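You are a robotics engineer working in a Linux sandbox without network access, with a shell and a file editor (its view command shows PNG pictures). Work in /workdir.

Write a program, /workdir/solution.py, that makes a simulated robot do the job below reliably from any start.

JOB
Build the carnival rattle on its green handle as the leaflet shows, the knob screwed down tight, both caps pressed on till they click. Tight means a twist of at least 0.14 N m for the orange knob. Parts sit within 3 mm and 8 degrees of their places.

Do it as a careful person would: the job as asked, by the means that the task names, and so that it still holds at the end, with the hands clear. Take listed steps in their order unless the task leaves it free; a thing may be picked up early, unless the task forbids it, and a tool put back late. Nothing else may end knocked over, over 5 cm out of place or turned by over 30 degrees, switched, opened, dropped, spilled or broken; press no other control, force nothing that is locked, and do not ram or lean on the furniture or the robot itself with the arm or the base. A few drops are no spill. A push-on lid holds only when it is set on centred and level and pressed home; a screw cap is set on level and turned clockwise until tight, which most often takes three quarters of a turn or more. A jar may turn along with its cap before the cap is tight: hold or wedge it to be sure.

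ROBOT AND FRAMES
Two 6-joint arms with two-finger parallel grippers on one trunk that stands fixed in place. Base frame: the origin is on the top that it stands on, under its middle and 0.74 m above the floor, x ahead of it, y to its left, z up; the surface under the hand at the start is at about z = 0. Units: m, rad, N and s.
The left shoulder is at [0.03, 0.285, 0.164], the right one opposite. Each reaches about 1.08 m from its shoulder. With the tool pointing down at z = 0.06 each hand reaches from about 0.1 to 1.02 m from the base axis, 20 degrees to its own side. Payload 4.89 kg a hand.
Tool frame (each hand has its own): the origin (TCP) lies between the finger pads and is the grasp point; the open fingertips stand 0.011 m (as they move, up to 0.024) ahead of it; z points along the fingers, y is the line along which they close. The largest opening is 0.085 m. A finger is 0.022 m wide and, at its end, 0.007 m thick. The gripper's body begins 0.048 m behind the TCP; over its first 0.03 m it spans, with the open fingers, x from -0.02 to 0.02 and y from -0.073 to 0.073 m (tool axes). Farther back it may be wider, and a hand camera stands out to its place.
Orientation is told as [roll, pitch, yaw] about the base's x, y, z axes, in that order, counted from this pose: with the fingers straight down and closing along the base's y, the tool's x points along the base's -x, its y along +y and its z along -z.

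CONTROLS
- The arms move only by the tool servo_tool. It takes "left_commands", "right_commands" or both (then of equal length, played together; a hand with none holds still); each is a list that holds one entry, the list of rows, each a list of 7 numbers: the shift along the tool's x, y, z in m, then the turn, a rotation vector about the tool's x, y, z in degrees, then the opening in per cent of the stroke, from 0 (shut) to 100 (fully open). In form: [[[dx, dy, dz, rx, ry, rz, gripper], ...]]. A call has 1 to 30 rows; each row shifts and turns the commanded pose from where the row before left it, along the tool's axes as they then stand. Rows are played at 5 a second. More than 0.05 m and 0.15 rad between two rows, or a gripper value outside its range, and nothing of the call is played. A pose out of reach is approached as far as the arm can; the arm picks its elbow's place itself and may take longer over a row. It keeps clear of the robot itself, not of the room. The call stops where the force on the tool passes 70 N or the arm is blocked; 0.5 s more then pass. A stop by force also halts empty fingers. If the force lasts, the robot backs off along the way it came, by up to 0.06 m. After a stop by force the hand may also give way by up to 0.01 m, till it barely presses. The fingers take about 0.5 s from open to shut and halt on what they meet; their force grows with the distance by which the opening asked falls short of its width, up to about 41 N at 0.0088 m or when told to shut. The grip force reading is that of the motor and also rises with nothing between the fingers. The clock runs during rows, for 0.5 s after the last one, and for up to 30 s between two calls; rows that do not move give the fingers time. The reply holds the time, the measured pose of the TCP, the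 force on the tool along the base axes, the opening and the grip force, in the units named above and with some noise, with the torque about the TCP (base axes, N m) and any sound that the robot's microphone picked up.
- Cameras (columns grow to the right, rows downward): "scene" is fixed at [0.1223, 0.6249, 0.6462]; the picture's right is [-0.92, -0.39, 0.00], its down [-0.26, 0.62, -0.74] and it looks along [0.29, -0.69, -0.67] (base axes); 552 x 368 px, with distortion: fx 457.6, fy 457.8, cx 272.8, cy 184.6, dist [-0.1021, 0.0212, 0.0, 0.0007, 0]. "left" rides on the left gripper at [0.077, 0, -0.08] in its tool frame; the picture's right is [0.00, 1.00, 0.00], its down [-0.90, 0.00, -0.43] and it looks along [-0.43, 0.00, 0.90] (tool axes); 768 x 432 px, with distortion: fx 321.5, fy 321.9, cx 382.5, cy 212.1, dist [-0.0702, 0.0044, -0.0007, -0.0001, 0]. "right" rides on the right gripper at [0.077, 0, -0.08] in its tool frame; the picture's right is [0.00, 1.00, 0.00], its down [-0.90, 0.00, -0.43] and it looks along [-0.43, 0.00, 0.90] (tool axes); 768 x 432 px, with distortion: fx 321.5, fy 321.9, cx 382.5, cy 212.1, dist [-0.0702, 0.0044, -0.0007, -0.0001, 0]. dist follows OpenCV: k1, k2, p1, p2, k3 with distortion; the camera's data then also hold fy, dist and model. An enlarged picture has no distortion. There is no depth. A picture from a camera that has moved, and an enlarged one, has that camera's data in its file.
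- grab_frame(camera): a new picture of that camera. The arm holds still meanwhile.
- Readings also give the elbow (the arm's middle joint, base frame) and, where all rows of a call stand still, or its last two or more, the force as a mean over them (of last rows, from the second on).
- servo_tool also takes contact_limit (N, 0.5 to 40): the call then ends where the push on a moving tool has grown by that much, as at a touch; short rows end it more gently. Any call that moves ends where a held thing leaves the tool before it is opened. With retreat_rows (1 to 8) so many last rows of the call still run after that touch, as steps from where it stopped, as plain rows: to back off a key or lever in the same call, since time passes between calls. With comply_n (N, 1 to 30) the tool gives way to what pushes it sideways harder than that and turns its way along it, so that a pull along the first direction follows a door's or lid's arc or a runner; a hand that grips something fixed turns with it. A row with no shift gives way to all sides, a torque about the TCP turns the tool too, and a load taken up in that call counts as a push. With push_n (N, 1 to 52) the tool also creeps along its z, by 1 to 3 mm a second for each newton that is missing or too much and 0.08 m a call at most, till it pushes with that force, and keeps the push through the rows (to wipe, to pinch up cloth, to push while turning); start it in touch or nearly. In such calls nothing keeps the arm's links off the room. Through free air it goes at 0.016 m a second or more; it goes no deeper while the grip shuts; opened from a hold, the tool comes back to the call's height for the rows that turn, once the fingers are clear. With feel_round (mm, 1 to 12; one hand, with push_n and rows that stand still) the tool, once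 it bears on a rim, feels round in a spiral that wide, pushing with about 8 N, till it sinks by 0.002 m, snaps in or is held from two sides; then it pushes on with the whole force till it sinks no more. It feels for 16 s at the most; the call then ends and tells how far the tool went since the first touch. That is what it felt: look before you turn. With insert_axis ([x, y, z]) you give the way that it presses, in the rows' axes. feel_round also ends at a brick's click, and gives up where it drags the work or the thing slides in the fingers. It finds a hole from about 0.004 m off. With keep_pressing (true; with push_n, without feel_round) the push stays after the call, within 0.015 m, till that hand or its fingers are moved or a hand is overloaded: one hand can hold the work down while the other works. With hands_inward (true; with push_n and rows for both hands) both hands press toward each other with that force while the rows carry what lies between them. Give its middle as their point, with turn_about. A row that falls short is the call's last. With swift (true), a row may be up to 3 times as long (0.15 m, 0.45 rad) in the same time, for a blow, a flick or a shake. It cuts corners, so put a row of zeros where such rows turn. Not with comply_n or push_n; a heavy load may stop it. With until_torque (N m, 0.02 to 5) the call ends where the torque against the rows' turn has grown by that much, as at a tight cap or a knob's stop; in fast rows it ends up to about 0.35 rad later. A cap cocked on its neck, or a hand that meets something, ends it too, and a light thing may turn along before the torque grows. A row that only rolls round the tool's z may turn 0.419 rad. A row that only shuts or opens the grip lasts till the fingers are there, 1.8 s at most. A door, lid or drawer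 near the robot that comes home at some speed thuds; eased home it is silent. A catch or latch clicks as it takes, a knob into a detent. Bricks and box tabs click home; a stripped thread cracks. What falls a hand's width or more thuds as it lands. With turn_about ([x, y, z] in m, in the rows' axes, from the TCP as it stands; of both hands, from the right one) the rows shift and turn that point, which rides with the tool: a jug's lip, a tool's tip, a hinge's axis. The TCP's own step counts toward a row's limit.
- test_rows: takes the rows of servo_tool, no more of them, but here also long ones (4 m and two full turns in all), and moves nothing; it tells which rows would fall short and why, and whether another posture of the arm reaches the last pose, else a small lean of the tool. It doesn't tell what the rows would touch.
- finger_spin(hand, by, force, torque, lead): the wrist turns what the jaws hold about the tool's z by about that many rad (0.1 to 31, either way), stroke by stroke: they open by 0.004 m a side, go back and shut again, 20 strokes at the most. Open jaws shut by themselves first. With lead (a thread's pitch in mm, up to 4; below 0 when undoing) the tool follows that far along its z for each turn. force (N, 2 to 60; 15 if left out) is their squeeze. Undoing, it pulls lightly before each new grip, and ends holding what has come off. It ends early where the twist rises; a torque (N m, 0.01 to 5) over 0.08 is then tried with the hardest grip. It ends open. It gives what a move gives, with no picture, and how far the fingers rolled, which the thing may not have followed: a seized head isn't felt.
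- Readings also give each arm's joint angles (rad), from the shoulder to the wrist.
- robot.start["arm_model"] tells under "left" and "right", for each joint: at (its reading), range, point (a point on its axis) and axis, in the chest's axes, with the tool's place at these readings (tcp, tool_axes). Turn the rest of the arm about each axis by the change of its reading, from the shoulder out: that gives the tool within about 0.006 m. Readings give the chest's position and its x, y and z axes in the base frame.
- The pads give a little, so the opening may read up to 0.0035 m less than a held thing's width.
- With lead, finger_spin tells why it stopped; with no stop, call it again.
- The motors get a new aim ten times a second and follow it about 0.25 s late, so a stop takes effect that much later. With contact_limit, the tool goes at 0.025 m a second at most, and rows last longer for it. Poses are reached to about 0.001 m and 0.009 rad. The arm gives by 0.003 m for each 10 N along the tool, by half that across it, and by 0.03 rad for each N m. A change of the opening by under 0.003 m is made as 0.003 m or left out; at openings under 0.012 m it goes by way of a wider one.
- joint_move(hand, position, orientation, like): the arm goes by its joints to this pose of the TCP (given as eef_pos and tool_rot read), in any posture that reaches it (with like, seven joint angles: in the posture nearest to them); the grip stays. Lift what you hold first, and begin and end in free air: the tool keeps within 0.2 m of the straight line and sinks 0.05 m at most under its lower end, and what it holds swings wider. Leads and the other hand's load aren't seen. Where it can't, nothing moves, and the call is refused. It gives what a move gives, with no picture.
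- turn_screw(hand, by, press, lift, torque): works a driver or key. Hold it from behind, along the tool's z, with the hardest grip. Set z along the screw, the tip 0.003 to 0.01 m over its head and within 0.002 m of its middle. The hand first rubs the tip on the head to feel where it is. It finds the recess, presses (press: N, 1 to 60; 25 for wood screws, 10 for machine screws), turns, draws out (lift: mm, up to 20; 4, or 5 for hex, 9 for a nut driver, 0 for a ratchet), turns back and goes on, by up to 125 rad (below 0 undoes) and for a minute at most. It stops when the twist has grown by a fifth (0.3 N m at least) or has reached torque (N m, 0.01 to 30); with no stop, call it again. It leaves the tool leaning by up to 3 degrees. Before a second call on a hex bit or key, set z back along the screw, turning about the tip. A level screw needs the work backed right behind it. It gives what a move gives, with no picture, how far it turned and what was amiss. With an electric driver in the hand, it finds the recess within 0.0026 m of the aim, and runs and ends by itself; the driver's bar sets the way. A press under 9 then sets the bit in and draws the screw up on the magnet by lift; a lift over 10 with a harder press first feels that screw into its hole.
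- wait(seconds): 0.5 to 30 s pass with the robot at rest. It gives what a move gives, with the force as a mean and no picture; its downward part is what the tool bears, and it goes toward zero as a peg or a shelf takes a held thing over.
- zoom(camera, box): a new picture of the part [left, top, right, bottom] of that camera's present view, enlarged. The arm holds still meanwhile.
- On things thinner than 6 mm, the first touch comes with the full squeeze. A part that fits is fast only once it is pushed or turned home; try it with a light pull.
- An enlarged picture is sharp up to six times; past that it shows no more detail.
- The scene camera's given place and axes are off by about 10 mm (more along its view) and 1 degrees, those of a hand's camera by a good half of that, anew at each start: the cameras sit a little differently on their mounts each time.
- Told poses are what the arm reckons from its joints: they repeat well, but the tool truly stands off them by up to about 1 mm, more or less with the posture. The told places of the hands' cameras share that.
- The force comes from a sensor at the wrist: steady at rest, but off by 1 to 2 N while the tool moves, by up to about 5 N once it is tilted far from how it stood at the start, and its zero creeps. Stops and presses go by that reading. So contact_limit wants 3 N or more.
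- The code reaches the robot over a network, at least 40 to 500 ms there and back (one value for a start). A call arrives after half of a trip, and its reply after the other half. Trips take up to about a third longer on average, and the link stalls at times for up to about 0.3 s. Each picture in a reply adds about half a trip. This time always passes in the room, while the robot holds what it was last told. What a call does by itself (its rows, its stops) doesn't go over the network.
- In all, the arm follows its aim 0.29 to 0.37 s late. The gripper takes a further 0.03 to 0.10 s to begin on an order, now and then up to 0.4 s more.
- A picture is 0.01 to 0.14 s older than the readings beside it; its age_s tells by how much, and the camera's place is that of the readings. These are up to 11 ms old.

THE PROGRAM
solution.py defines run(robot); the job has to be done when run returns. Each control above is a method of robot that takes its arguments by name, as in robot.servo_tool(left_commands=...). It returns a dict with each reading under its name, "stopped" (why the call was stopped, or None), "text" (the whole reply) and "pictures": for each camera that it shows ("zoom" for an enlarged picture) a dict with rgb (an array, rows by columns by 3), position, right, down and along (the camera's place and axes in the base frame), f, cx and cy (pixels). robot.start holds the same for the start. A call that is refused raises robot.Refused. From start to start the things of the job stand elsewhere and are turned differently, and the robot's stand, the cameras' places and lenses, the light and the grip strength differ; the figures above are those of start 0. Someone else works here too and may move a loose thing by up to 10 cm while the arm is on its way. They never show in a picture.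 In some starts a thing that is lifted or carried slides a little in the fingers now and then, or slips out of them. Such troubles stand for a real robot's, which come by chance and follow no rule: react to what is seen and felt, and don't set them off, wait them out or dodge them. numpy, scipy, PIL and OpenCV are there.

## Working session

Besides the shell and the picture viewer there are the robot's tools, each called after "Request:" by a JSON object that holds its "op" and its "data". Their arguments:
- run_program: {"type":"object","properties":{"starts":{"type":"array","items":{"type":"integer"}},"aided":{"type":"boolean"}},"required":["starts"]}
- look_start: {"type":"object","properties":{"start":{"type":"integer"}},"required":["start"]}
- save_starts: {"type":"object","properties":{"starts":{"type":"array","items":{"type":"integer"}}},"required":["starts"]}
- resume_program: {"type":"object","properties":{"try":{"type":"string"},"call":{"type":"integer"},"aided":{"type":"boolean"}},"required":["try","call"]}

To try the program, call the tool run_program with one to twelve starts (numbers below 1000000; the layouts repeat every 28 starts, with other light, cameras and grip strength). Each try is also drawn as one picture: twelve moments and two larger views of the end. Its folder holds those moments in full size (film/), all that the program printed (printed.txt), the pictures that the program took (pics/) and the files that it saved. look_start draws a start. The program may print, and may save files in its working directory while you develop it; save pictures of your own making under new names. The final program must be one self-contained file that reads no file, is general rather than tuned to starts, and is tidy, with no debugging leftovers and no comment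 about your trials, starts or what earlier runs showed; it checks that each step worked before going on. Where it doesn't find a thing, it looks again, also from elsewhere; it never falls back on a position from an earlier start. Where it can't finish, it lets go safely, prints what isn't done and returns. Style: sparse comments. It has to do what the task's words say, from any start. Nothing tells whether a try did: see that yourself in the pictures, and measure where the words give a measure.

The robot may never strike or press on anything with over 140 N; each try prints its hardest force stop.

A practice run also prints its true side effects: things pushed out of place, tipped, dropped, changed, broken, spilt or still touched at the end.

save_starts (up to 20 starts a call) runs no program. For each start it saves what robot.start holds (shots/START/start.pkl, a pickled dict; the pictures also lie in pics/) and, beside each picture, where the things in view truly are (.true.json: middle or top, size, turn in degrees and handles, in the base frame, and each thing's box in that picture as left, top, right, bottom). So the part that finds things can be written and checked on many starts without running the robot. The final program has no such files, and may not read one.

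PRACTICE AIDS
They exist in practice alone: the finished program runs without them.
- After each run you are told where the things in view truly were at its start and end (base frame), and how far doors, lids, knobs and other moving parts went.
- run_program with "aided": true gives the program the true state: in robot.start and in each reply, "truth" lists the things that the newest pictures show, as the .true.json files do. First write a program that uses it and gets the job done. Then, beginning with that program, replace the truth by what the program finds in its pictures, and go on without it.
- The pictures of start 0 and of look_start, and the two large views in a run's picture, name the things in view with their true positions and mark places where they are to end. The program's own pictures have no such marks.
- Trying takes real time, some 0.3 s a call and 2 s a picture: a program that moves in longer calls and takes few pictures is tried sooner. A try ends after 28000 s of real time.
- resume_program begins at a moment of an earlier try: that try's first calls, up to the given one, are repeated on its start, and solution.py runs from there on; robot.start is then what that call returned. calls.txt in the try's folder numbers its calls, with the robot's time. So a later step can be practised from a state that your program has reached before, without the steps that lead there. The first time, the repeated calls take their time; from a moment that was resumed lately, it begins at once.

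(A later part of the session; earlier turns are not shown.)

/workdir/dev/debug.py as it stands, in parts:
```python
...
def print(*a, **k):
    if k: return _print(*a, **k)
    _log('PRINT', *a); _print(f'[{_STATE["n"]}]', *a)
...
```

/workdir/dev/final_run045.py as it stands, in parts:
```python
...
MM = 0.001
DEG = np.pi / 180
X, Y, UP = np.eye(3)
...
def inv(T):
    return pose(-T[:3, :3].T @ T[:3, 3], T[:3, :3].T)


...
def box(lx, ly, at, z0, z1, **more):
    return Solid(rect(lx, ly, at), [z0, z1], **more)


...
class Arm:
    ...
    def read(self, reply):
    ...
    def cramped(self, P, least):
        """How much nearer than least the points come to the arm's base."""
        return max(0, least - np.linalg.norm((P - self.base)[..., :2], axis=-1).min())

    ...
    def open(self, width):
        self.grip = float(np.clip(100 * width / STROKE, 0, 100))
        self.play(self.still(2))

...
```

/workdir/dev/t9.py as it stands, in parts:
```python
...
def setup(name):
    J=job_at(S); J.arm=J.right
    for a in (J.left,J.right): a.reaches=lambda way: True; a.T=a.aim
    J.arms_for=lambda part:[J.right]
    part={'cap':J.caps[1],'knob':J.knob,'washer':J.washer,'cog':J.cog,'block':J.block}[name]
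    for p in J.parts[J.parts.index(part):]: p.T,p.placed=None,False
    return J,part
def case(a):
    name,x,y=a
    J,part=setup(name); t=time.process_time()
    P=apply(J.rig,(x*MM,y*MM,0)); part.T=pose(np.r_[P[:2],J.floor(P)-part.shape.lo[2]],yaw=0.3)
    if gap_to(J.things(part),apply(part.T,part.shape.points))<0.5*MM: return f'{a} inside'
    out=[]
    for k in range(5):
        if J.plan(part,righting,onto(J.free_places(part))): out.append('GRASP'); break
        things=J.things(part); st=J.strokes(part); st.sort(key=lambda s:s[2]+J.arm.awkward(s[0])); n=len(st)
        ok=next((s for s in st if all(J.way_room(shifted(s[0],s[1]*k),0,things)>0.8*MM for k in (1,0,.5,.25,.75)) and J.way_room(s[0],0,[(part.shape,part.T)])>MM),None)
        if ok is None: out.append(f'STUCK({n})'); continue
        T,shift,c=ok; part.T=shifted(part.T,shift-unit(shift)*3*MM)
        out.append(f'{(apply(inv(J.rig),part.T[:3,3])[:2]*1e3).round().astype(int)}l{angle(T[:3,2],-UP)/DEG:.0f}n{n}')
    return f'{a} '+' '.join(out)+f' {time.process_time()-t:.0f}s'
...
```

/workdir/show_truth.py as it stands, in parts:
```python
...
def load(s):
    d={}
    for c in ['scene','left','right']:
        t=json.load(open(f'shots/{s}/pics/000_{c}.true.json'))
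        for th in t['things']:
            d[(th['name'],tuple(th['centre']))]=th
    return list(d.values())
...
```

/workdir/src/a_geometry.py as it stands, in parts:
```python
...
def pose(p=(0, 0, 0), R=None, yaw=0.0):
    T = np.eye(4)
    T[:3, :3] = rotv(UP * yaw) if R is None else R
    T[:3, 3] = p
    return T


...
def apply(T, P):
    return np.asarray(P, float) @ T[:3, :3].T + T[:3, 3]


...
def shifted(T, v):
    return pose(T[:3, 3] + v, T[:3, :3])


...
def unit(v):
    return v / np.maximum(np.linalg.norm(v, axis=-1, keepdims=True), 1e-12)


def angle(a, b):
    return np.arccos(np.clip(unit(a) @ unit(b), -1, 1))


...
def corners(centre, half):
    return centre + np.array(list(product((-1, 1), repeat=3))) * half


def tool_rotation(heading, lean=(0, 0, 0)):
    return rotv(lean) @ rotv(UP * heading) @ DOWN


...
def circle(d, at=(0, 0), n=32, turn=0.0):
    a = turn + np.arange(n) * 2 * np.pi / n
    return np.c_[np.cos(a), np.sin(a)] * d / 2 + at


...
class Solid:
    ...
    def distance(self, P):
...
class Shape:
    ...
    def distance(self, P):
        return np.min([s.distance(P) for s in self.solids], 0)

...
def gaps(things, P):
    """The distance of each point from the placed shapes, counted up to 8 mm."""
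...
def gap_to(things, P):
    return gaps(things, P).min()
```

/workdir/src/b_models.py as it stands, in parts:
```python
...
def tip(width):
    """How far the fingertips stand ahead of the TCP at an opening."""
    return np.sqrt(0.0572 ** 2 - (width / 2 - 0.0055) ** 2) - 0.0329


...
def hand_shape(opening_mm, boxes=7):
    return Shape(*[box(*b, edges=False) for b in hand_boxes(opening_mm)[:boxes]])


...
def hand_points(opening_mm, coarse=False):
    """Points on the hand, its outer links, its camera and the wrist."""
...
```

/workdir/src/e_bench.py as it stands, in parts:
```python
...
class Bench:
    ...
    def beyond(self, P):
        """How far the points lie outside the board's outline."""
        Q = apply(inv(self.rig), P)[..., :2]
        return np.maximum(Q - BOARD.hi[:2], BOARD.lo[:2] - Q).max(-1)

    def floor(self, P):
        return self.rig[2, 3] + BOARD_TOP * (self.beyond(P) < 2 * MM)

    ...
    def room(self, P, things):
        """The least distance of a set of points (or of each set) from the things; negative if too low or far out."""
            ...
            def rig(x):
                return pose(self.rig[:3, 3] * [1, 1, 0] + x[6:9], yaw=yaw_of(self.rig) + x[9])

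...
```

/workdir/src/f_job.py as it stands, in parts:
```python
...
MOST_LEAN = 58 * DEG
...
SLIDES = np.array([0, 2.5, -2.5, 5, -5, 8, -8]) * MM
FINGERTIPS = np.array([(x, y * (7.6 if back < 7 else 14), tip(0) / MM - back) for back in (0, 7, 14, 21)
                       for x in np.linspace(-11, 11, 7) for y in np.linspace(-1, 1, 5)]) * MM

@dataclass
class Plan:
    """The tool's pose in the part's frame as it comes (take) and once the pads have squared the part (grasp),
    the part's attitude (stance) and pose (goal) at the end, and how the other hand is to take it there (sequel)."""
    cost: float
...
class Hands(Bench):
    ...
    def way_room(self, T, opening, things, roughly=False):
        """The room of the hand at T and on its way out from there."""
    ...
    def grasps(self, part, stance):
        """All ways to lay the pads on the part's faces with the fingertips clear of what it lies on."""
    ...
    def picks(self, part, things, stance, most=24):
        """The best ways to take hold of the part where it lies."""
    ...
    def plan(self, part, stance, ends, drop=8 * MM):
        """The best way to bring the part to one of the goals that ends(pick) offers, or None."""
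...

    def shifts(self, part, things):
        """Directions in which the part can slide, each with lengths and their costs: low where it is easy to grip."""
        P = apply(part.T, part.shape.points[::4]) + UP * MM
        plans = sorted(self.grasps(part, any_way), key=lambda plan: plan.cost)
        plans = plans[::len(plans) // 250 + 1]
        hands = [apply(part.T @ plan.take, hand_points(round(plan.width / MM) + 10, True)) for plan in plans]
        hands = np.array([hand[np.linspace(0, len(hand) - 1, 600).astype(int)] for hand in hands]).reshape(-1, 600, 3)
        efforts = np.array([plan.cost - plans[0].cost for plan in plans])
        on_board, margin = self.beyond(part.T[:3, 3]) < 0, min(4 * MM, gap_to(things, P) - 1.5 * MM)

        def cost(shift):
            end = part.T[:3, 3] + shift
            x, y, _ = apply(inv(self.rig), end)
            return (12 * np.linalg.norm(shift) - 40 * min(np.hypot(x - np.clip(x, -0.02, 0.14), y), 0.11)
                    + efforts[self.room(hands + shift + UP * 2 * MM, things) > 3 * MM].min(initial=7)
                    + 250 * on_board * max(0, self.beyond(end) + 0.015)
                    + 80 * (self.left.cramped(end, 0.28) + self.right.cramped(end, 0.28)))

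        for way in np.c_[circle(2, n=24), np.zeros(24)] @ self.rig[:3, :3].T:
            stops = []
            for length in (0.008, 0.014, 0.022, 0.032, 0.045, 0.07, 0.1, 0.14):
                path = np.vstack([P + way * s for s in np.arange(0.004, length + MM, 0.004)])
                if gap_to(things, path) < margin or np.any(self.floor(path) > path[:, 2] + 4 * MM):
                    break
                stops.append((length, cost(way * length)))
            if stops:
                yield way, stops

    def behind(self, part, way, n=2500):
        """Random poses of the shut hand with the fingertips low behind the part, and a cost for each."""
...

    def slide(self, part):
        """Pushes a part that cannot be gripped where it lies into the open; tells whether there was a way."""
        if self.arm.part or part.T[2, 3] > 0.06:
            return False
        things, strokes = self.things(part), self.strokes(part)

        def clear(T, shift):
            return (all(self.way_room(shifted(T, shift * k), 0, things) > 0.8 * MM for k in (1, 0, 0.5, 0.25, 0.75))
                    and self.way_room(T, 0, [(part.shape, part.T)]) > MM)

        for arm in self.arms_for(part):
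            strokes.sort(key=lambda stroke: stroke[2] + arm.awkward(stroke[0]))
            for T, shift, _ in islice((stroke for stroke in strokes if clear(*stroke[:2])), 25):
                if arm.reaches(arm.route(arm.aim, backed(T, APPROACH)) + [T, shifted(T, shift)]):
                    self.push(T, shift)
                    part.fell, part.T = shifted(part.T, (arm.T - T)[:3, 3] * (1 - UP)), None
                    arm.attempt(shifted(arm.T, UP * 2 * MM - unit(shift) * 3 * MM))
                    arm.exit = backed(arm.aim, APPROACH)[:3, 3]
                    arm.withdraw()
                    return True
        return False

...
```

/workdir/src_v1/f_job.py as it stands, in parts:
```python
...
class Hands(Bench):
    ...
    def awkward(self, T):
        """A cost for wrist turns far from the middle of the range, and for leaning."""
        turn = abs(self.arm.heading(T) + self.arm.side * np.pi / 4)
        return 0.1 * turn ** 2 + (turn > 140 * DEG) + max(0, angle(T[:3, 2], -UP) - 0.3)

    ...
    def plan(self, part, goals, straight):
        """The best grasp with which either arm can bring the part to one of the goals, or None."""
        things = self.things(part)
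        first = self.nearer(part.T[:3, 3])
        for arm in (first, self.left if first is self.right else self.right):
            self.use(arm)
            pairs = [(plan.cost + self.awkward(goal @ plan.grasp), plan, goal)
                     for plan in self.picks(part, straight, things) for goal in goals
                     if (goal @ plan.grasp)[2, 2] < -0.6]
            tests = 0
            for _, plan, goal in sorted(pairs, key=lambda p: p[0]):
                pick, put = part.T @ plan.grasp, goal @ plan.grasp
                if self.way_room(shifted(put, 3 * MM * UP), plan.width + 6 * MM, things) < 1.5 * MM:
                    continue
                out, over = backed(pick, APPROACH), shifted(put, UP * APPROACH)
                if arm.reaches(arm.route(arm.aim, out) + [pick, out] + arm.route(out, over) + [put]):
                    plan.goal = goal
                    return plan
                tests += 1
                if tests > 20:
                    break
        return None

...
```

```bash
cd /workdir && python3 - <<'EOF'
import json,glob
for n in (0,1,2,3,4,5,6,7):
    f=glob.glob(f'shots/{n}/pics/*scene*.true.json')
    if not f: continue
    d=json.load(open(f[0]))
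    items=d if isinstance(d,list) else d.get('things',d)
    for t in items:
        if 'leaflet' in str(t.get('name')) or 'handle' in str(t.get('name')): print(n,{k:v for k,v in t.items() if k!='box'})
EOF
cat > dev/t11.py <<'EOF'
import sys
exec(open('/workdir/dev/t9.py').read().split('def case')[0])
if len(sys.argv)>2: exec(sys.argv[2])
def one(a):
    name,x,y,deg=a
    J,part=setup(name)
    P=apply(J.rig,(x*MM,y*MM,0)); part.T=pose(np.r_[P[:2],J.floor(P)-part.shape.lo[2]],yaw=0.3)
    things=J.things(part); way=J.rig[:3,:3]@(np.cos(deg*DEG),np.sin(deg*DEG),0)
    best=(-1,None); cnt=0
    for rep in range(8):
        R,at,costs=J.behind(part,way)
        hands=hand_points(0,True)@R.transpose(0,2,1)+at[:,None]
        free=np.flatnonzero((J.room(hands,things)>MM)&(costs<100)); cnt+=len(free)
        L=np.zeros(len(R))
        for s in np.arange(2,50,2):
            if not len(free): break
            free=free[J.room(hands[free]+way*s*MM,things)>MM]; L[free]=s
        for k in np.argsort(-L)[:10]:
            s=L[k]
            while s>best[0] and s>0 and not J.way_room(pose(at[k]+way*s*MM,R[k]),0,things)>0.8*MM: s-=2
            if s>best[0] and s>0: best=(s,J.rig[:3,:3].T@R[k])
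    if best[1] is None: return f'{deg:4d} n={cnt} none'
    z=best[1][:,2]
    return f'{deg:4d} n={cnt} len {best[0]-3:.0f} lean {angle(z,-UP)/DEG:.0f} az {np.arctan2(z[1],z[0])/DEG:.0f} x {best[1][:,0]}'
if __name__=='__main__':
    with Pool(2) as p:
        for r in p.imap(one,[(*eval(sys.argv[1]),d) for d in range(60,301,15)]): print(r,flush=True)
EOF
export OMP_NUM_THREADS=1 OPENBLAS_NUM_THREADS=1; time python3 dev/t11.py "('cap',83,10)"; time python3 dev/t11.py "('cap',83,10)" "MOST_LEAN=70*DEG"
```

```text
0 {'name': 'rattle leaflet', 'centre': [0.549, 0.009, 0.133], 'size': [0.42, 0.193, 0.265], 'yaw': -92.0, 'tilt': 0, 'foot_top_z': [0.0, 0.265]}
0 {'name': 'rattle handle', 'centre': [0.238, -0.015, 0.082], 'size': [0.02, 0.02, 0.132], 'yaw': -90.0, 'tilt': 0, 'foot_top_z': [0.016, 0.148]}
1 {'name': 'rattle leaflet', 'centre': [0.604, 0.121, 0.133], 'size': [0.42, 0.193, 0.265], 'yaw': -93.0, 'tilt': 0, 'foot_top_z': [0.0, 0.265]}
1 {'name': 'rattle handle', 'centre': [0.288, 0.135, 0.082], 'size': [0.02, 0.02, 0.132], 'yaw': -90.0, 'tilt': 0, 'foot_top_z': [0.016, 0.148]}
2 {'name': 'rattle leaflet', 'centre': [0.617, 0.07, 0.133], 'size': [0.42, 0.193, 0.265], 'yaw': -93.0, 'tilt': 0, 'foot_top_z': [0.0, 0.265]}
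2 {'name': 'rattle handle', 'centre': [0.288, 0.035, 0.082], 'size': [0.02, 0.02, 0.132], 'yaw': -90.0, 'tilt': 0, 'foot_top_z': [0.016, 0.148]}
3 {'name': 'rattle leaflet', 'centre': [0.603, -0.056, 0.133], 'size': [0.42, 0.193, 0.265], 'yaw': -86.0, 'tilt': 0, 'foot_top_z': [0.0, 0.265]}
3 {'name': 'rattle handle', 'centre': [0.288, -0.015, 0.082], 'size': [0.02, 0.02, 0.132], 'yaw': -90.0, 'tilt': 0, 'foot_top_z': [0.016, 0.148]}
4 {'name': 'rattle leaflet', 'centre': [0.6, 0.055, 0.133], 'size': [0.42, 0.193, 0.265], 'yaw': -92.0, 'tilt': 0, 'foot_top_z': [0.0, 0.265]}
4 {'name': 'rattle handle', 'centre': [0.288, 0.035, 0.082], 'size': [0.02, 0.02, 0.132], 'yaw': -90.0, 'tilt': 0, 'foot_top_z': [0.016, 0.148]}
5 {'name': 'rattle leaflet', 'centre': [0.566, 0.012, 0.133], 'size': [0.42, 0.193, 0.265], 'yaw': -85.0, 'tilt': 0, 'foot_top_z': [0.0, 0.265]}
6 {'name': 'rattle leaflet', 'centre': [0.509, -0.159, 0.133], 'size': [0.42, 0.193, 0.265], 'yaw': -83.0, 'tilt': 0, 'foot_top_z': [0.0, 0.265]}
7 {'name': 'rattle leaflet', 'centre': [0.611, -0.115, 0.133], 'size': [0.42, 0.193, 0.265], 'yaw': -87.0, 'tilt': 0, 'foot_top_z': [0.0, 0.265]}
7 {'name': 'rattle handle', 'centre': [0.288, 0.035, 0.082], 'size': [0.02, 0.02, 0.132], 'yaw': -90.0, 'tilt': 0, 'foot_top_z': [0.016, 0.148]}
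  60 n=331 len 7 lean 53 az 73 x [0.17 0.57 0.8 ]
  75 n=284 len 7 lean 53 az 69 x [0.22 0.56 0.8 ]
  90 n=249 len 7 lean 56 az 68 x [0.21 0.52 0.83]
 105 n=128 len 9 lean 58 az 69 x [0.19 0.5  0.85]
 120 n=2 none
 135 n=0 none
 150 n=0 none
 165 n=0 none
 180 n=0 none
 195 n=0 none
 210 n=0 none
 225 n=5 none
 240 n=209 len 23 lean 41 az -74 x [-0.21  0.73 -0.65]
 255 n=759 len 25 lean 47 az -71 x [ 0.22 -0.64  0.74]
 270 n=1188 len 21 lean 47 az -73 x [ 0.2  -0.65  0.73]
 285 n=1236 len 19 lean 47 az -71 x [ 0.22 -0.64  0.73]
 300 n=1033 len 21 lean 47 az -71 x [ 0.22 -0.64  0.73]
  60 n=361 len 13 lean 69 az 72 x [0.11 0.34 0.93]
  75 n=372 len 11 lean 67 az 72 x [0.12 0.36 0.92]
  90 n=329 len 13 lean 69 az 72 x [0.11 0.34 0.93]
 105 n=186 len 13 lean 69 az 73 x [0.1  0.34 0.94]
 120 n=18 len 7 lean 70 az 86 x [0.02 0.35 0.94]
 135 n=0 none
 150 n=0 none
 165 n=0 none
 180 n=0 none
 195 n=0 none
 210 n=0 none
 225 n=1 none
 240 n=115 len 25 lean 45 az -71 x [ 0.23 -0.67  0.71]
 255 n=444 len 21 lean 48 az -68 x [ 0.26 -0.62  0.74]
 270 n=788 len 23 lean 48 az -69 x [ 0.24 -0.62  0.74]
 285 n=801 len 21 lean 48 az -69 x [ 0.24 -0.62  0.74]
 300 n=669 len 19 lean 44 az -71 x [ 0.23 -0.68  0.7 ]
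real	0m45.421s
user	1m20.252s
sys	0m2.530s

real	0m33.073s
user	0m59.552s
sys	0m1.617s
```

```bash
cd /workdir && python3 - <<'EOF'
s=open('src/f_job.py').read()
a=s.index('    def shifts(self'); b=s.index('    def slide(self')
new='''    def hindrance(self, part, things):
        """A function that tells how badly the part would lie after a shift: little where it is easy to grip."""
        plans = sorted(self.grasps(part, any_way), key=lambda plan: plan.cost)
        plans = plans[::len(plans) // 250 + 1]
        hand = hand_points(round(max((plan.width for plan in plans), default=0) / MM) + 10, True)
        hands = np.reshape([apply(part.T @ plan.take, hand) for plan in plans], (-1, len(hand), 3))
        efforts = np.array([plan.cost - plans[0].cost for plan in plans])
        on_board = self.beyond(part.T[:3, 3]) < 0

        def cost(shift):
            end = part.T[:3, 3] + shift
            x, y, _ = apply(inv(self.rig), end)
            elbow_room = min(shape.distance(apply(inv(T), [end]))[0] for shape, T in things)
            return (efforts[self.room(hands + shift + UP * 2 * MM, things) > 3 * MM].min(initial=7)
                    + 12 * np.linalg.norm(shift) - 200 * min(elbow_room, 0.036)
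                    - 40 * min(np.hypot(x - np.clip(x, -0.02, 0.14), y), 0.11)
                    + 250 * on_board * max(0, self.beyond(end) + 0.015)
                    + 80 * (self.left.cramped(end, 0.28) + self.right.cramped(end, 0.28)))

        return cost

    def behind(self, part, way, n=6000):
        """Random poses of the shut hand with the fingertips low behind the part, and a cost for each."""
        P, middle, across = apply(part.T, part.shape.points), part.T[:3, 3], np.cross(UP, way)
        axis, lean, off, turn = self.chance.uniform((0, 0, -1, 0), (2 * np.pi, 1, 1, 4), (n, 1, 4)).transpose(2, 0, 1)
        lean = MOST_LEAN * lean ** 0.4
        R = tool_rotation(axis + turn // 1 * np.pi / 2, lean * (X * np.cos(axis) + Y * np.sin(axis)))
        tips = FINGERTIPS @ R.transpose(0, 2, 1)
        low = tips[..., 2] - tips[..., 2].min(1, keepdims=True) < P[:, 2].max() - self.floor(middle)
        at = middle - (tips * low[..., None]).sum(1) / low.sum(1, keepdims=True)
        at += across * off * max(7 * MM, 0.35 * np.ptp(P @ across))
        at[:, 2] = self.floor(middle) + 2 * MM - tips[..., 2].min(1)
        lanes = middle @ across + np.arange(-0.11, 0.11, MM)
        rear = [(P @ way)[np.abs(P @ across - lane) < 2 * MM].min(initial=9) for lane in lanes]
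        tips += at[:, None]
        at -= way * (np.where(low, tips @ way - np.interp(tips @ across, lanes, rear), -9).max(1) + 3 * MM)[:, None]
        near = np.linalg.norm(at - middle, axis=1) < 0.2
        return R[near], at[near], ((lean + np.abs(off))[:, 0] + 2 * np.abs(way @ R)[:, :2].min(1))[near]

    def strokes(self, part, things):
        """Ways to push the part with the shut fingertips: the tool's first pose, its shift and a cost."""
        P, hindrance = apply(part.T, part.shape.points[::5]), self.hindrance(part, things)
        margin = min(4 * MM, gap_to(things, P) - 1.5 * MM)
        for way in np.c_[circle(2, n=24), np.zeros(24)] @ self.rig[:3, :3].T:
            R, at, costs = self.behind(part, way)
            free = np.arange(len(R))
            for length in PUSHES:
                shift, path = way * (length + 3 * MM), np.vstack([P + way * s for s in np.arange(length, 0, -4 * MM)] + [P])
                if gap_to(things, path) < margin or np.any(self.floor(path) > path[:, 2] + 4 * MM):
                    break
                for stride, most in ((13, 900), (1, 300)):
                    hands = hand_points(0, True)[::stride] @ R[free].transpose(0, 2, 1) + at[free, None]
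                    free = free[self.room(hands + shift, things) > MM][:most]
                if length and len(free):
                    cost = hindrance(way * length)
                    yield from ((pose(at[k], R[k]), shift, cost + costs[k]) for k in free)

'''
s=s[:a]+new+s[b:]
s=s.replace("things, strokes = self.things(part), self.strokes(part)","things = self.things(part)\n        strokes = list(self.strokes(part, things))")
s=s.replace("FINGERTIPS = np","PUSHES = np.array([0, 8, 12, 16, 21, 27, 35, 48, 70, 100, 140]) * MM\nFINGERTIPS = np")
open('src/f_job.py','w').write(s)
EOF
cat > dev/t12.py <<'EOF'
import sys
exec(open('/workdir/dev/t9.py').read().split('def case')[0])
if len(sys.argv)>2: exec(sys.argv[2])
def pushed(J,part,T,shift,stick=0.5):
    hand=hand_shape(0,4); way=unit(shift); S=part.T; P=part.shape.points; things=J.things(part)
    def d(S,H): return hand.distance(apply(inv(H)@S,P)).min()
    for s in np.arange(0,np.linalg.norm(shift),0.5*MM):
        H=shifted(T,way*s-UP*1.4*MM)
        for _ in range(20):
            g=d(S,H)
            if g>=0: break
            n=unit(np.array([d(shifted(S,e*0.7*MM),H)-d(shifted(S,-e*0.7*MM),H) for e in (X,Y)]+[0]))
            S=shifted(S,unit(n*(1-stick)+way*stick)*0.15*MM)
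    return S
def case(a):
    name,x,y=a
    J,part=setup(name); t=time.process_time()
    P=apply(J.rig,(x*MM,y*MM,0)); part.T=pose(np.r_[P[:2],J.floor(P)-part.shape.lo[2]],yaw=0.3)
    if gap_to(J.things(part),apply(part.T,part.shape.points))<0.5*MM: return f'{a} inside'
    out=[]; tp=0
    for k in range(7):
        if J.picks(part,J.things(part),righting,1): out.append('GRASP'); break
        t1=time.process_time()
        things=J.things(part); st=list(J.strokes(part,things)); st.sort(key=lambda s:s[2]+J.arm.awkward(s[0])); n=len(st)
        i,ok=next(((i,s) for i,s in enumerate(st) if all(J.way_room(shifted(s[0],s[1]*k),0,things)>0.8*MM for k in (1,0,.5,.25,.75)) and J.way_room(s[0],0,[(part.shape,part.T)])>MM),(0,None))
        tp=max(tp,time.process_time()-t1)
        if ok is None: out.append(f'STUCK({n})'); continue
        T,shift,c=ok; want=shifted(part.T,shift-unit(shift)*3*MM); part.T=pushed(J,part,T,shift)
        f=lambda T:tuple(int(v) for v in (apply(inv(J.rig),T[:3,3])[:2]*1e3).round())
        out.append(f'{f(want)}>{f(part.T)}l{angle(T[:3,2],-UP)/DEG:.0f}#{i}'.replace(' ',''))
    return f'{a} '+' '.join(out)+f' {time.process_time()-t:.0f}s max {tp:.0f}s'
if __name__=='__main__':
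    with Pool(2) as p:
        for r in p.imap(case,eval(sys.argv[1])): print(r,flush=True)
EOF
export OMP_NUM_THREADS=1 OPENBLAS_NUM_THREADS=1; time timeout 560 python3 dev/t12.py "[('cap',83,10),('cap',90,0),('cap',36,0),('cap',64,0),('knob',55,0),('cap',45,-8)]"
```

```text
('cap', 83, 10) (79,-5)>(83,0)l40#7 (85,-8)>(85,-6)l45#10 (85,2)>(85,0)l49#1 (85,8)>(85,5)l51#10 (87,-3)>(87,0)l39#0 (89,-8)>(88,-6)l45#4 (88,2)>(89,0)l44#1 117s max 11s
('cap', 90, 0) (92,8)>(91,5)l52#4 (93,-2)>(93,1)l40#0 (93,9)>(93,6)l51#1 STUCK(5) (93,14)>(94,10)l55#3 STUCK(0) STUCK(1) 99s max 8s
('cap', 36, 0) (36,8)>(36,6)l56#33 (36,-2)>(36,-1)l41#34 (36,7)>(36,5)l56#11 (36,-3)>(35,-1)l35#22 (35,7)>(35,6)l56#14 (35,-2)>(35,1)l39#4 (35,9)>(34,6)l54#35 105s max 8s
('cap', 64, 0) (64,21)>(65,19)l44#2 GRASP 31s max 16s
('knob', 55, 0) (60,20)>(57,17)l52#19 (61,32)>(58,29)l49#0 GRASP 41s max 14s
('cap', 45, -8) (56,10)>(47,6)l45#40 (53,16)>(48,12)l52#10 (50,4)>(49,6)l35#32 (49,-2)>(49,1)l32#72 (53,8)>(50,5)l44#47 (53,-7)>(51,-4)l43#12 GRASP 130s max 15s
real	5m21.456s
user	8m35.351s
sys	0m8.103s
```

```bash
cd /workdir && cat dev/e_drag.py; cat dev/l.sh; for r in 047 048 050; do echo "== $r"; wc -l runs/${r}_start1023/log.txt; head -c 1500 runs/${r}_start1023/printed.txt; done; grep -n stroke runs/047_start1023/log.txt | head -20
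```

```text
def experiment(robot):
    J = Job(robot); p = J.cog; J.use(J.left); arm = J.arm
    def tell(tag):
        r = robot.grab_frame(camera='scene'); t = r['truth']['things'] if isinstance(r['truth'], dict) else r['truth']
        print(tag, [(x['name'][:10], (apply(inv(J.rig), x.get('centre', x.get('middle'))) * 1e3).round().tolist(), x.get('tilt')) for x in t if any(k in x['name'] for k in ('cog', 'knob', 'cap', 'work board'))])
    tips = [(x, y, tip(0)) for x in np.linspace(-0.011, 0.011, 7) for y in np.linspace(-0.0076, 0.0076, 5)]
    def drag(p, way, lean, k, depth, length=0.04):
        way = J.rig[:3, :3] @ way
        T = pose(R=tool_rotation(np.arctan2(way[1], way[0]) + k * np.pi / 2, np.cross(UP, way) * lean * DEG))
        ends = apply(T, tips); low = ends[:, 2].min()
        top = np.r_[p.T[:2, 3], apply(p.T, p.shape.points)[:, 2].max() + 2 * MM]
        T = shifted(T, top - np.r_[ends[ends[:, 2] < low + MM, :2].mean(0), low])
        print('room', J.way_room(T, 0, J.things(p)), J.way_room(shifted(T, way * length), 0, J.things(p)), T[:3, 2], T[:3, 0])
        if J.way_room(T, 0, J.things(p)) < 0: return
        arm.grip = 0.0; arm.travel(backed(T, APPROACH), gently=True)
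        arm.move(shifted(T, UP * 2 * MM), step=5 * MM, contact_limit=6); arm.touch_down()
        arm.attempt(shifted(arm.T, -UP * depth)); f = arm.force
        for _ in range(2):
            arm.attempt(shifted(arm.aim, way * length / 2), step=4 * MM); print('F', f, arm.force, arm.T[2, 3])
        arm.attempt(shifted(arm.T, UP * 5 * MM)); arm.exit = backed(arm.aim, APPROACH)[:3, 3]; arm.withdraw()
        tell(p.name)
    tell('start')
    for q, way, lean in ((J.cog, unit(np.array([0.2, 1, 0])), 50), (J.knob, Y, 30), (J.caps[0], X, 0), (J.caps[1], -Y * 0 + -X, 45)):
        for k in (0, 2, 1):
            T0 = q.T
            n = _STATE['n']
            try: drag(q, way, lean, k, 1.2 * MM, 0.03)
            except Trouble as e: print(e); arm.withdraw()
            if _STATE['n'] > n: q.T = shifted(q.T, J.rig[:3, :3] @ way * 0.03); break
#!/bin/bash
# run lo hi
awk -v lo=$2 -v hi=$3 '{n=substr($1,2)+0; if(n>=lo && n<=hi) print}' /workdir/runs/$1/log.txt | sed -e 's/array//g; s/  */ /g; s/\[ /[/g; s/contact_limit/cl/; s/; the commanded pose is now the measured one//g' | cut -c1-${4:-190}
== 047
174 runs/047_start1023/log.txt
[320] Trying again: there is no way to take the second cap
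[336] Trying again: there is no way to take the second cap
[348] Trying again: there is no way to take the second cap
[387] Trying again: there is no way to take the second cap
[395] end 1096 s, cpu 341
== 048
15 runs/048_start1023/log.txt
[289] Traceback (most recent call last):
  File "solution.py", line 1889, in run
    globals().get('experiment', _run)(_Spy(robot))
    ~~~~~~~~~~~~~~~~~~~~~~~~~~~~~~~~~^^^^^^^^^^^^^
  File "solution.py", line 1906, in experiment
    R.move(T)
    ~~~~~~^^^
  File "solution.py", line 652, in move
    raise Trouble(f'the {self.name} arm did not arrive: {self.reply["stopped"]}')
<run_path>.Trouble: the right arm did not arrive: None

[289] end 581 s, cpu 0
== 050
9 runs/050_start1023/log.txt
[298] end 585 s, cpu 0
23:[298 610s] stroke [84.09  5.58 35.53] z [ 0.27 -0.66 -0.7 ] y [0.95 0.3  0.09] shift [-3.11 11.59  0.  ] True
132:[365 952s] stroke [81.39  3.49 33.46] z [ 0.27 -0.66 -0.7 ] y [0.95 0.29 0.09] shift [-3.11 11.59  0.  ] True
```

```bash
cd /workdir && bash dev/l.sh 047_start1023 296 318 230; cat dev/debug.py | head -80
```

```text
[296 596s] servo l 2 p [420.5 680.4 379.6] r [0.1 0.1 0. ] F [-0.3 -0.1 0.8] M [0.02 -0.05 0. ] w 0.0853 
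[297 602s] servo r 2 p [419.9 -679.6 380.2] r [-0.2 0. -0.1] F [-0.5 0.1 -0.1] M [-0.05 -0.06 -0.01] w 0.085 
[297 602s] >> hand_over:second cap
[297 602s] >> slide:second cap
[298 610s] servo l 2 p [420.2 679.6 380.4] r [0.1 0.1 0. ] F [0.1 -0.1 0.5] M [0.01 0.03 0. ] w 0.0853 
[298 610s] stroke [84.09 5.58 35.53] z [0.27 -0.66 -0.7 ] y [0.95 0.3 0.09] shift [-3.11 11.59 0. ] True
[300 632s] servo r 29 p [304.9 -72.4 206.7] r [7.7 -45.2 -167.9] F [-1.3 -1.3 2. ] M [0.14 -0.32 -0.11] w 0.0 
[301 638s] servo r 23 {'cl': 8} p [305.6 -72.6 102.5] r [7.3 -45.5 -167.7] F [-1.5 -1. 2.4] M [0.13 -0.38 -0.05] w 0.0 
[302 641s] servo r 15 {'cl': 6} p [259.7 -92.4 53.1] r [7.2 -45.5 -167.7] F [-1. -0.4 2.5] M [0.09 -0.32 -0.03] w 0.0 
[303 644s] servo r 9 {'cl': 4} p [259.4 -92.5 46.7] r [7.3 -45.6 -167.7] F [-1.8 -0.7 5.9] M [0.06 -0.33 -0.02] w 0.0 
[304 645s] servo r 2 p [259.4 -92.5 46.6] r [7.3 -45.7 -167.7] F [-2.1 -1.2 9.6] M [0.05 -0.28 -0.05] w 0.0 
[305 647s] servo r 5 {'cl': 4} p [271.5 -89.5 44.4] r [7.4 -45.1 -168.3] F [-1.2 -0.9 2.2] M [0.09 -0.32 -0.08] w 0.0 
[306 648s] servo r 2 p [268.8 -90. 45.4] r [7.4 -45.1 -168.3] F [-1. -1.2 2. ] M [0.11 -0.3 -0.1 ] w 0.0 
[307 650s] servo r 6 p [282.2 -84.6 60. ] r [7.4 -45.1 -168.3] F [-1. -1.2 1.9] M [0.12 -0.28 -0.12] w 0.0 
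[308 651s] servo r 4 p [314.8 -70.8 94.8] r [7.4 -45.1 -168.2] F [-1.5 -0.9 1.5] M [0.07 -0.29 -0.07] w 0.0 
[309 653s] servo r 4 p [314.2 -71.3 210.4] r [7.4 -45. -168.3] F [-1.6 -0.5 1.3] M [0.03 -0.28 -0.01] w 0.0 
[309 653s] >> scan
[310 659s] servo r 29 p [341.2 -75.2 291.9] r [0. 21.5 -0.3] F [0.2 -0.8 0.6] M [0.04 -0.03 -0.07] w 0.0853 
[311 659s] >>> study:second cap
[312 661s] servo r 4 p [376.8 -17.6 236.2] r [-0.1 22.2 -0.2] F [-0.3 -1.1 1. ] M [0.07 -0.1 -0.08] w 0.0853 
[314 663s] servo r 6 p [377.8 -188.1 236.2] r [-0.3 22.1 0. ] F [-0.2 0.3 1.1] M [-0.11 -0.1 -0.02] w 0.0853 
[315 663s] fit 313 scan/study:second cap 0.97 148 (([83.85, 8.89, 16.86]), ([-0.03, 0.09, 97.46]))
[315 663s] fit 315 scan/study:second cap 0.97 117 (([83.85, 8.89, 16.86]), ([-0.03, 0.09, 97.46]))
[315 663s] study second cap (([83.85, 9.23, 17.01]), ([-0. , 0.1, 90. ]), 0)
[315 663s] >> plan:second cap
[316 674s] servo r 14 p [420.4 -680.5 379.1] r [0.3 0.2 0. ] F [-0.3 0.5 -0.2] M [-0.11 -0.04 -0.03] w 0.0853 
[316 674s] >> set_aside:second cap
[316 674s] >>> plan:second cap
[317 680s] servo l 2 p [419.9 680.1 380.2] r [-0.2 -0.3 0. ] F [-0.2 0.3 0.4] M [-0.03 -0.01 -0.01] w 0.0853 
[318 688s] servo r 2 p [420.3 -680.1 380.4] r [-0.1 -0.2 0. ] F [-0.6 0.3 -0.3] M [-0.07 -0.12 -0.03] w 0.0853 
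[318 688s] >> hand_over:second cap
[318 688s] >> slide:second cap


# ---- development only
import pickle, os, time, traceback
np.set_printoptions(suppress=True, linewidth=200, precision=2)
_LOG = open('log.txt', 'w')
_STATE = dict(n=0, t=0.0, pic=0, job=None)
def _log(*a):
    print(f'[{_STATE["n"]} {_STATE["t"]:.0f}s]', *a, file=_LOG); _LOG.flush()
_print = print
def print(*a, **k):
    if k: return _print(*a, **k)
    _log('PRINT', *a); _print(f'[{_STATE["n"]}]', *a)
class _Spy:
    def __init__(s, robot): s._r = robot; s.start = robot.start; s.Refused = robot.Refused
    def __getattr__(s, name):
        f = getattr(s._r, name)
        def call(**k):
            _STATE['n'] += 1
            r = f(**k)
            _STATE['t'] = r.get('time_s', _STATE['t'])
            if name == 'test_rows':
                if 'every row' not in r['text']: _log('test_rows', r['text'][:160].replace('\n', ' '))
            elif name not in ('zoom', 'grab_frame'):
                h = k.get('hand') or ('left' if 'left_commands' in k else 'right' if 'right_commands' in k else _STATE['job'].arm.name)
                extra = [l for l in r['text'].split('\n') if not l.startswith(('left', 'right', 'time_s', 'chest'))]
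                opts = {a: b for a, b in k.items() if 'commands' not in a}
                _log(' ', name[:5], h[0], len(k.get(h + '_commands', [[]])[0]), opts or '', 'p', np.array(r[h + '_eef_pos']) * 1e3, 'r', np.degrees(r[h + '_tool_rot']).round(1),
                     'F', np.array(r[h + '_wrist_force']), 'M', np.array(r[h + '_wrist_torque']), 'w', r[h + '_grip_width'], r['stopped'] or '', ' | '.join(extra)[:400])
            return r
        return call
_views = []
_align = align
def align(views, shape, place, sigma, reaches=(10, 6, 4, 3), x=None):
    x, share = _align(views, shape, place, sigma, reaches, x)
    for v in views:
        v.fits = getattr(v, 'fits', {})
        if share >= v.fits.get(id(shape), (0, 0, -1))[2]: v.fits[id(shape)] = (shape, place(x, 0), share)
    return x, share
def _flush():
    while _views:
        n, tag, v = _views.pop(0)
        im = np.clip(v.rgb * 1.25, 0, 255).astype(np.uint8); txt = f'{n} {tag}'
        for shape, T, share in getattr(v, 'fits', {}).values():
            txt += f' {share:.2f}'
            i, uv, _, rim = seen_edges(v, shape, T)
            for (a, b), r in zip(uv, rim): cv2.circle(im, (int(a * 16), int(b * 16)), 14, (0, 255, 0) if r else (0, 255, 255), -1, cv2.LINE_AA, 4)
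            J = _STATE['job']
            _log('   fit', n, tag, round(share, 2), len(i), (apply(inv(J.rig), T[:3, 3]) * 1e3, np.degrees(logr(inv(J.rig) @ T))) if J.rig is not None else '')
        cv2.putText(im, txt, (5, 18), 0, 0.6, (255, 255, 0), 2)
        cv2.imwrite(f'v{n:04d}.jpg', im[..., ::-1], [1, 85])
        _VIEWS[n] = dict(tag=tag, T=v.T, f=v.f, c=v.c, tool=v.tool, w=v.w, state=v.state)
_VIEWS = {}
def _snapshot(J):
    return dict(rig=J.rig, spindle=J.spindle.T, post=J.post.T, arm=J.arm and J.arm.name,
                parts=[{k: v for k, v in p.__dict__.items() if k in ('T', 'fell', 'placed', 'clicked', 'done')} for p in J.parts],
                arms=[dict(aim=a.aim, exit=a.exit, grip=a.grip, mount=a.mount, gains=a.gains, held=a.held, part=a.part and J.parts.index(a.part),
                           lens=dict({k: v for k, v in a.lens.items() if k != 'rgb'}, shape=a.lens['rgb'].shape)) for a in (J.left, J.right)])
_view = Arm.view
def _spy_view(self, points=None):
    if not (_STACK and _STACK[-1].startswith('study')): _flush()
    v = _view(self, points)
    v.tool, v.w, v.state = self.T, self.width, _snapshot(_STATE['job'])
    _views.append((_STATE['n'], '/'.join(_STACK[-2:]), v))
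    return v
Arm.view = _spy_view
_STACK, _SNAPS = [], {}
def _trace(cls, name):
    f = getattr(cls, name)
    def g(self, *a, **k):
        _flush()
        tag = name + ''.join(':' + x.name for x in a if hasattr(x, 'name'))
        _STACK.append(tag); _log('>' * len(_STACK), tag); _SNAPS[_STATE['n']] = _snapshot(self)
        try:
            r = f(self, *a, **k)
            _flush()
            if name == 'plan' and r:
                ends = [(round(self.arm.heading(T @ G) / DEG), round(angle((T @ G)[:3, 2], -UP) / DEG)) for T, G in ((a[0].T, r.take), (r.goal, r.grasp)) if T is not None]
                _log('plan', self.arm.name, 'cost', round(r.cost, 2), 'heading/lean', ends, 'tilt', round(a[0].tilt(r.goal) / DEG), 'bite', round(r.bite / MM, 1), 'open', round((r.opening - r.width) / MM))
            if name in ('study', 'glance'): _log(name, a[0].name, (apply(inv(self.rig), a[0].T[:3, 3]) * 1e3, np.degrees(logr(inv(self.rig) @ a[0].T)).round(1), round(a[0].tilt(a[0].T) / DEG)) if r else None)
```

```bash
cd /workdir && cp src/f_job.py /tmp/f_job_lanes.py && python3 - <<'EOF'
s=open('src/f_job.py').read()
a=s.index('    def hindrance(self'); b=s.index('    def slide(self')
new='''    def hindrance(self, part, things):
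        """A function that tells how badly the part would lie after a shift (mm): little where it is easy to grip."""
        plans = sorted(self.grasps(part, any_way), key=lambda plan: plan.cost)
        plans = plans[::len(plans) // 250 + 1]
        hand = hand_points(round(max((plan.width for plan in plans), default=0) / MM) + 10, True)
        hands = np.reshape([apply(part.T @ plan.take, hand) + UP * 2 * MM for plan in plans], (-1, len(hand), 3))
        on_board = self.beyond(part.T[:3, 3]) < 0

        @lru_cache(None)
        def cost(*shift_mm):
            shift = np.multiply(shift_mm, MM)
            end = part.T[:3, 3] + shift
            x, y, _ = apply(inv(self.rig), end)
            efforts = (plans[k].cost - plans[0].cost for k in self.roomy(hands[:, ::9] + shift, things, 3 * MM)
                       if self.room(hands[k] + shift, things) > 3 * MM)
            elbow_room = min(shape.distance(apply(inv(T), [end]))[0] for shape, T in things)
            return (next(efforts, 7) + 12 * np.linalg.norm(shift) - 400 * min(elbow_room, 0.036)
                    - 40 * min(np.hypot(x - np.clip(x, -0.02, 0.14), y), 0.11)
                    + 250 * on_board * max(0, self.beyond(end) + 0.015)
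                    + 80 * (self.left.cramped(end, 0.28) + self.right.cramped(end, 0.28)))

        return cost

    def roomy(self, sets, things, gap=MM):
        return np.flatnonzero(self.room(sets, things) > gap)

    def behind(self, part, P, n=20000):
        """Random directions, each with a pose of the shut hand that has the fingertips low and just behind the part."""
        middle = part.T[:3, 3]
        way, axis = (np.c_[unit(self.chance.normal(size=(n, 2))), np.zeros(n)] for _ in range(2))
        lean, turn, off = self.chance.random((3, n, 1))
        R = tool_rotation(np.arctan2(axis[:, 1:2], axis[:, :1]) + turn // 0.25 * np.pi / 2, axis * MOST_LEAN * lean ** 0.4)
        tips, across = FINGERS.solids[0].corners @ R.transpose(0, 2, 1), np.cross(UP, way)
        at = middle - tips.mean(1) - way * (part.radius + 0.03) + across * (off - 0.5) * (part.radius + 0.02)
        at[:, 2] = self.floor(middle) + 2 * MM - tips[..., 2].min(1)
        for _ in range(6):
            gap = reach_of(P, R, at)
            at += way * (gap - 2 * MM)
        near = gap[:, 0] < 4 * MM
        return way[near], R[near], at[near]

    def strokes(self, part, things):
        """Ways to push the part with the shut fingertips: the tool's first pose, its shift and a cost."""
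        P, hindrance = apply(part.T, part.shape.points), self.hindrance(part, things)
        P = P[::len(P) // 60 + 1]
        margin = min(4 * MM, gap_to(things, P) - 1.5 * MM)
        way, R, at = (np.concatenate(column) for column in zip(*[self.behind(part, P) for _ in range(4)]))
        moved, live = 0 * at, np.arange(len(at))
        for length in np.arange(0, 145, 2):
            if length in PUSHES:
                for stride, most in ((13, 9000), (1, 3000)):
                    hands = hand_points(0, True)[::stride] @ R[live].transpose(0, 2, 1)
                    live = live[self.roomy(hands + (at + way * length * MM)[live, None], things)][:most]
                for k in live[np.linalg.norm(moved[live], axis=1) > max(3, length / 2 - 3) * MM]:
                    cost = hindrance(*np.round(moved[k] / (3 * MM)) * 3) + 3 * angle(moved[k], way[k])
                    yield pose(at[k], R[k]), way[k] * length * MM, cost
            tool = (at + way * (length + 2) * MM - moved)[live]
            gap, *beside = (reach_of(P, R[live], tool - nudge * MM) for nudge in (0 * X, X, Y))
            slope = np.hstack(beside + [gap]) - gap
            heading = unit(unit(slope) + way[live])
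            moved[live] += heading * np.clip(-gap * MM / np.maximum((heading * slope).sum(1, keepdims=True), 1e-4), 0, 2.5 * MM)
            points = P + moved[live, None]
            blocked = (gaps(things, points.reshape(-1, 3)).reshape(-1, len(P)) < margin) | (self.floor(points) > points[..., 2] + 4 * MM)
            live = live[~blocked.any(1) & (gap[:, 0] < 4 * MM)]

'''
s=s[:a]+new+s[b:]
i=s.index('PUSHES = '); j=s.index('\n\n\n@dataclass')
s=s[:i]+'''PUSHES = (0, 8, 12, 16, 20, 24, 30, 38, 50, 72, 102, 142)
FINGERS = Shape(*[box(22, thick, (0, 0), tip(0) / MM - top, tip(0) / MM, edges=False) for thick, top in ((15.2, 7),)],
                box(22, 28, (0, 0), tip(0) / MM - 43, tip(0) / MM - 7, edges=False))
FINGERS.solids[0].corners = corners(UP * (tip(0) - 3.5 * MM), (0.011, 0.0076, 0.0035))


def reach_of(P, R, at):
    return FINGERS.distance((P - at[:, None]) @ R).min(1, keepdims=True)'''+s[j:]
open('src/f_job.py','w').write(s)
EOF
sed -i 's/want=shifted(part.T,shift-unit(shift)\*3\*MM)/want=shifted(part.T,shift-unit(shift)*2*MM)/' dev/t12.py
export OMP_NUM_THREADS=1 OPENBLAS_NUM_THREADS=1; time timeout 570 python3 dev/t12.py "[('cap',83,10),('cap',45,-8),('cap',64,0),('knob',55,0)]"
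```

```text
('cap', 83, 10) (81,-4)>(85,-3)l44#1 (81,6)>(82,7)l53#1 (83,1)>(84,1)l36#0 (84,7)>(84,7)l53#2 (85,1)>(85,1)l42#1 (86,7)>(87,7)l48#2 (88,13)>(88,13)l57#2 109s max 10s
('cap', 45, -8) (54,-3)>(51,-2)l53#8 (55,7)>(53,7)l53#18 (56,2)>(55,2)l40#55 (54,12)>(55,12)l49#1 (60,4)>(61,4)l42#4 (61,14)>(61,14)l47#8 (65,31)>(63,31)l44#8 124s max 12s
('cap', 64, 0) (58,21)>(62,21)l47#4 GRASP 27s max 11s
('knob', 55, 0) (67,19)>(66,19)l50#4 GRASP 22s max 13s
real	2m31.318s
user	4m29.330s
sys	0m14.194s
```

```bash
cd /workdir && python3 - <<'EOF'
s=open('src/f_job.py').read()
a=s.index('    def roomy(self'); b=s.index('    def slide(self')
new='''    def roomy(self, sets, things, gap=MM):
        return np.flatnonzero(self.room(sets, things) > gap)

    def fitting(self, R, at, things, most):
        """Which of these poses of the shut hand have room, up to most of them."""
        k = np.arange(len(R))
        for stride, limit in ((29, 10 * most), (7, 2 * most), (1, most)):
            k = k[self.roomy(hand_points(0, True)[::stride] @ R[k].transpose(0, 2, 1) + at[k, None], things)][:limit]
        return k

    def beside(self, part, P, things, n=30000):
        """Random poses of the shut hand that have room, with the fingertips low and next to the part's points P."""
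        middle = part.T[:3, 3]
        axis, aside = (np.c_[unit(self.chance.normal(size=(n, 2))), np.zeros(n)] for _ in range(2))
        lean, turn, far = self.chance.random((3, n, 1))
        R = tool_rotation(np.arctan2(axis[:, 1:2], axis[:, :1]) + turn // 0.25 * np.pi / 2, axis * MOST_LEAN * lean ** 0.3)
        tips = FINGERTIPS @ R.transpose(0, 2, 1)
        at = middle - tips.mean(1) + aside * (part.radius + 0.018) * np.sqrt(far)
        at[:, 2] = self.floor(middle) + 2 * MM - tips[..., 2].min(1)
        near = np.abs(finger_gap(P, R, at)[:, 0] - 3 * MM) < 1.5 * MM
        k = self.fitting(R[near], at[near], things, 100)
        return R[near][k], at[near][k]

    def strokes(self, part, things):
        """Ways to push the part with the shut fingertips: the tool's first pose, its shift and a cost."""
        P, hindrance = apply(part.T, part.shape.points), self.hindrance(part, things)
        P = P[::len(P) // 60 + 1]
        margin = min(4 * MM, gap_to(things, P) - 1.5 * MM)
        R, at = (np.concatenate(found * 8) for found in zip(*[self.beside(part, P, things) for _ in range(10)]))
        way = unit(away_from(P, R, at)[1] + self.chance.normal(0, 0.5, at.shape) * (1 - UP))
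        moved, live = 0 * at, np.arange(len(at))
        for length in np.arange(2, 145, 2):
            gap, normal = away_from(P, R[live], (at + way * length * MM - moved)[live])
            heading = unit(unit(normal) + way[live])
            moved[live] += heading * np.clip(-gap / np.maximum((heading * normal).sum(1, keepdims=True), 0.1), 0, 2.5 * MM)
            points = P + moved[live, None]
            blocked = (gaps(things, points.reshape(-1, 3)).reshape(-1, len(P)) < margin) | (self.floor(points) > points[..., 2] + 4 * MM)
            live = live[~blocked.any(1) & (gap[:, 0] < 5 * MM)]
            if length in PUSHES:
                live = live[self.fitting(R[live], (at + way * length * MM)[live], things, 3000)]
                for k in live[np.linalg.norm(moved[live], axis=1) > max(3, length / 2 - 3) * MM]:
                    cost = hindrance(*np.round(moved[k] / (3 * MM)) * 3) + 3 * angle(moved[k], way[k])
                    yield pose(at[k], R[k]), way[k] * length * MM, cost

'''
s=s[:a]+new+s[b:]
i=s.index('PUSHES = '); j=s.index('\n\n\n@dataclass')
s=s[:i]+'''PUSHES = (8, 12, 16, 20, 24, 30, 38, 50, 72, 102, 142)
FINGERS = Shape(*[box(22, thick, (0, 0), tip(0) / MM - top, tip(0) / MM - end, edges=False)
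                  for thick, top, end in ((15.2, 7, 0), (28, 43, 7))])
FINGERTIPS = corners(UP * tip(0), (0.011, 0.0076, 0))


def finger_gap(P, R, at):
    return FINGERS.distance((P - at[:, None]) @ R).min(1, keepdims=True)


def away_from(P, R, at):
    """For poses of the shut hand: the gap to the points P, and its slope as they slide."""
    gap, *nearby = (finger_gap(P, R, at - nudge * MM) for nudge in (0 * X, X, Y))
    return gap, (np.hstack(nearby + [gap]) - gap) / MM'''+s[j:]
s=s.replace("next(efforts, 7) + 12 * np.linalg.norm(shift)","next(efforts, 8 - 70 * min(np.linalg.norm(shift), 0.03)) + 12 * np.linalg.norm(shift)")
open('src/f_job.py','w').write(s)
EOF
export OMP_NUM_THREADS=1 OPENBLAS_NUM_THREADS=1; time timeout 570 python3 dev/t12.py "[('cap',83,10),('cap',45,-8),('cap',76,4),('cap',90,-14),('knob',80,0),('washer',64,0)]"
```

```text
('cap', 83, 10) (84,4)>(84,4)l39#12 (87,13)>(87,10)l53#2 (89,5)>(88,6)l33#2 (90,0)>(90,0)l40#1 (91,6)>(92,6)l49#5 (91,0)>(92,2)l44#12 (95,8)>(94,6)l51#1 93s max 8s
('cap', 45, -8) (61,1)>(53,1)l53#37 (60,13)>(60,12)l53#49 (58,18)>(58,18)l49#4 (63,66)>(60,67)l36#0 GRASP 79s max 14s
('cap', 76, 4) (68,11)>(70,12)l53#14 (70,26)>(70,23)l49#7 GRASP 39s max 11s
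('cap', 90, -14) (71,6)>(82,6)l53#11 (79,12)>(80,12)l54#1 (75,4)>(77,4)l25#36 (75,14)>(77,13)l53#5 (61,-10)>(61,-6)l44#0 (61,22)>(60,21)l51#1 GRASP 108s max 13s
('knob', 80, 0) (60,19)>(74,16)l46#0 (67,23)>(67,25)l57#5 GRASP 37s max 14s
('washer', 64, 0) (63,22)>(64,22)l49#4 (59,57)>(60,57)l40#23 (51,104)>(62,97)l35#0 GRASP 51s max 25s
real	3m31.282s
user	6m30.157s
sys	0m17.787s
```

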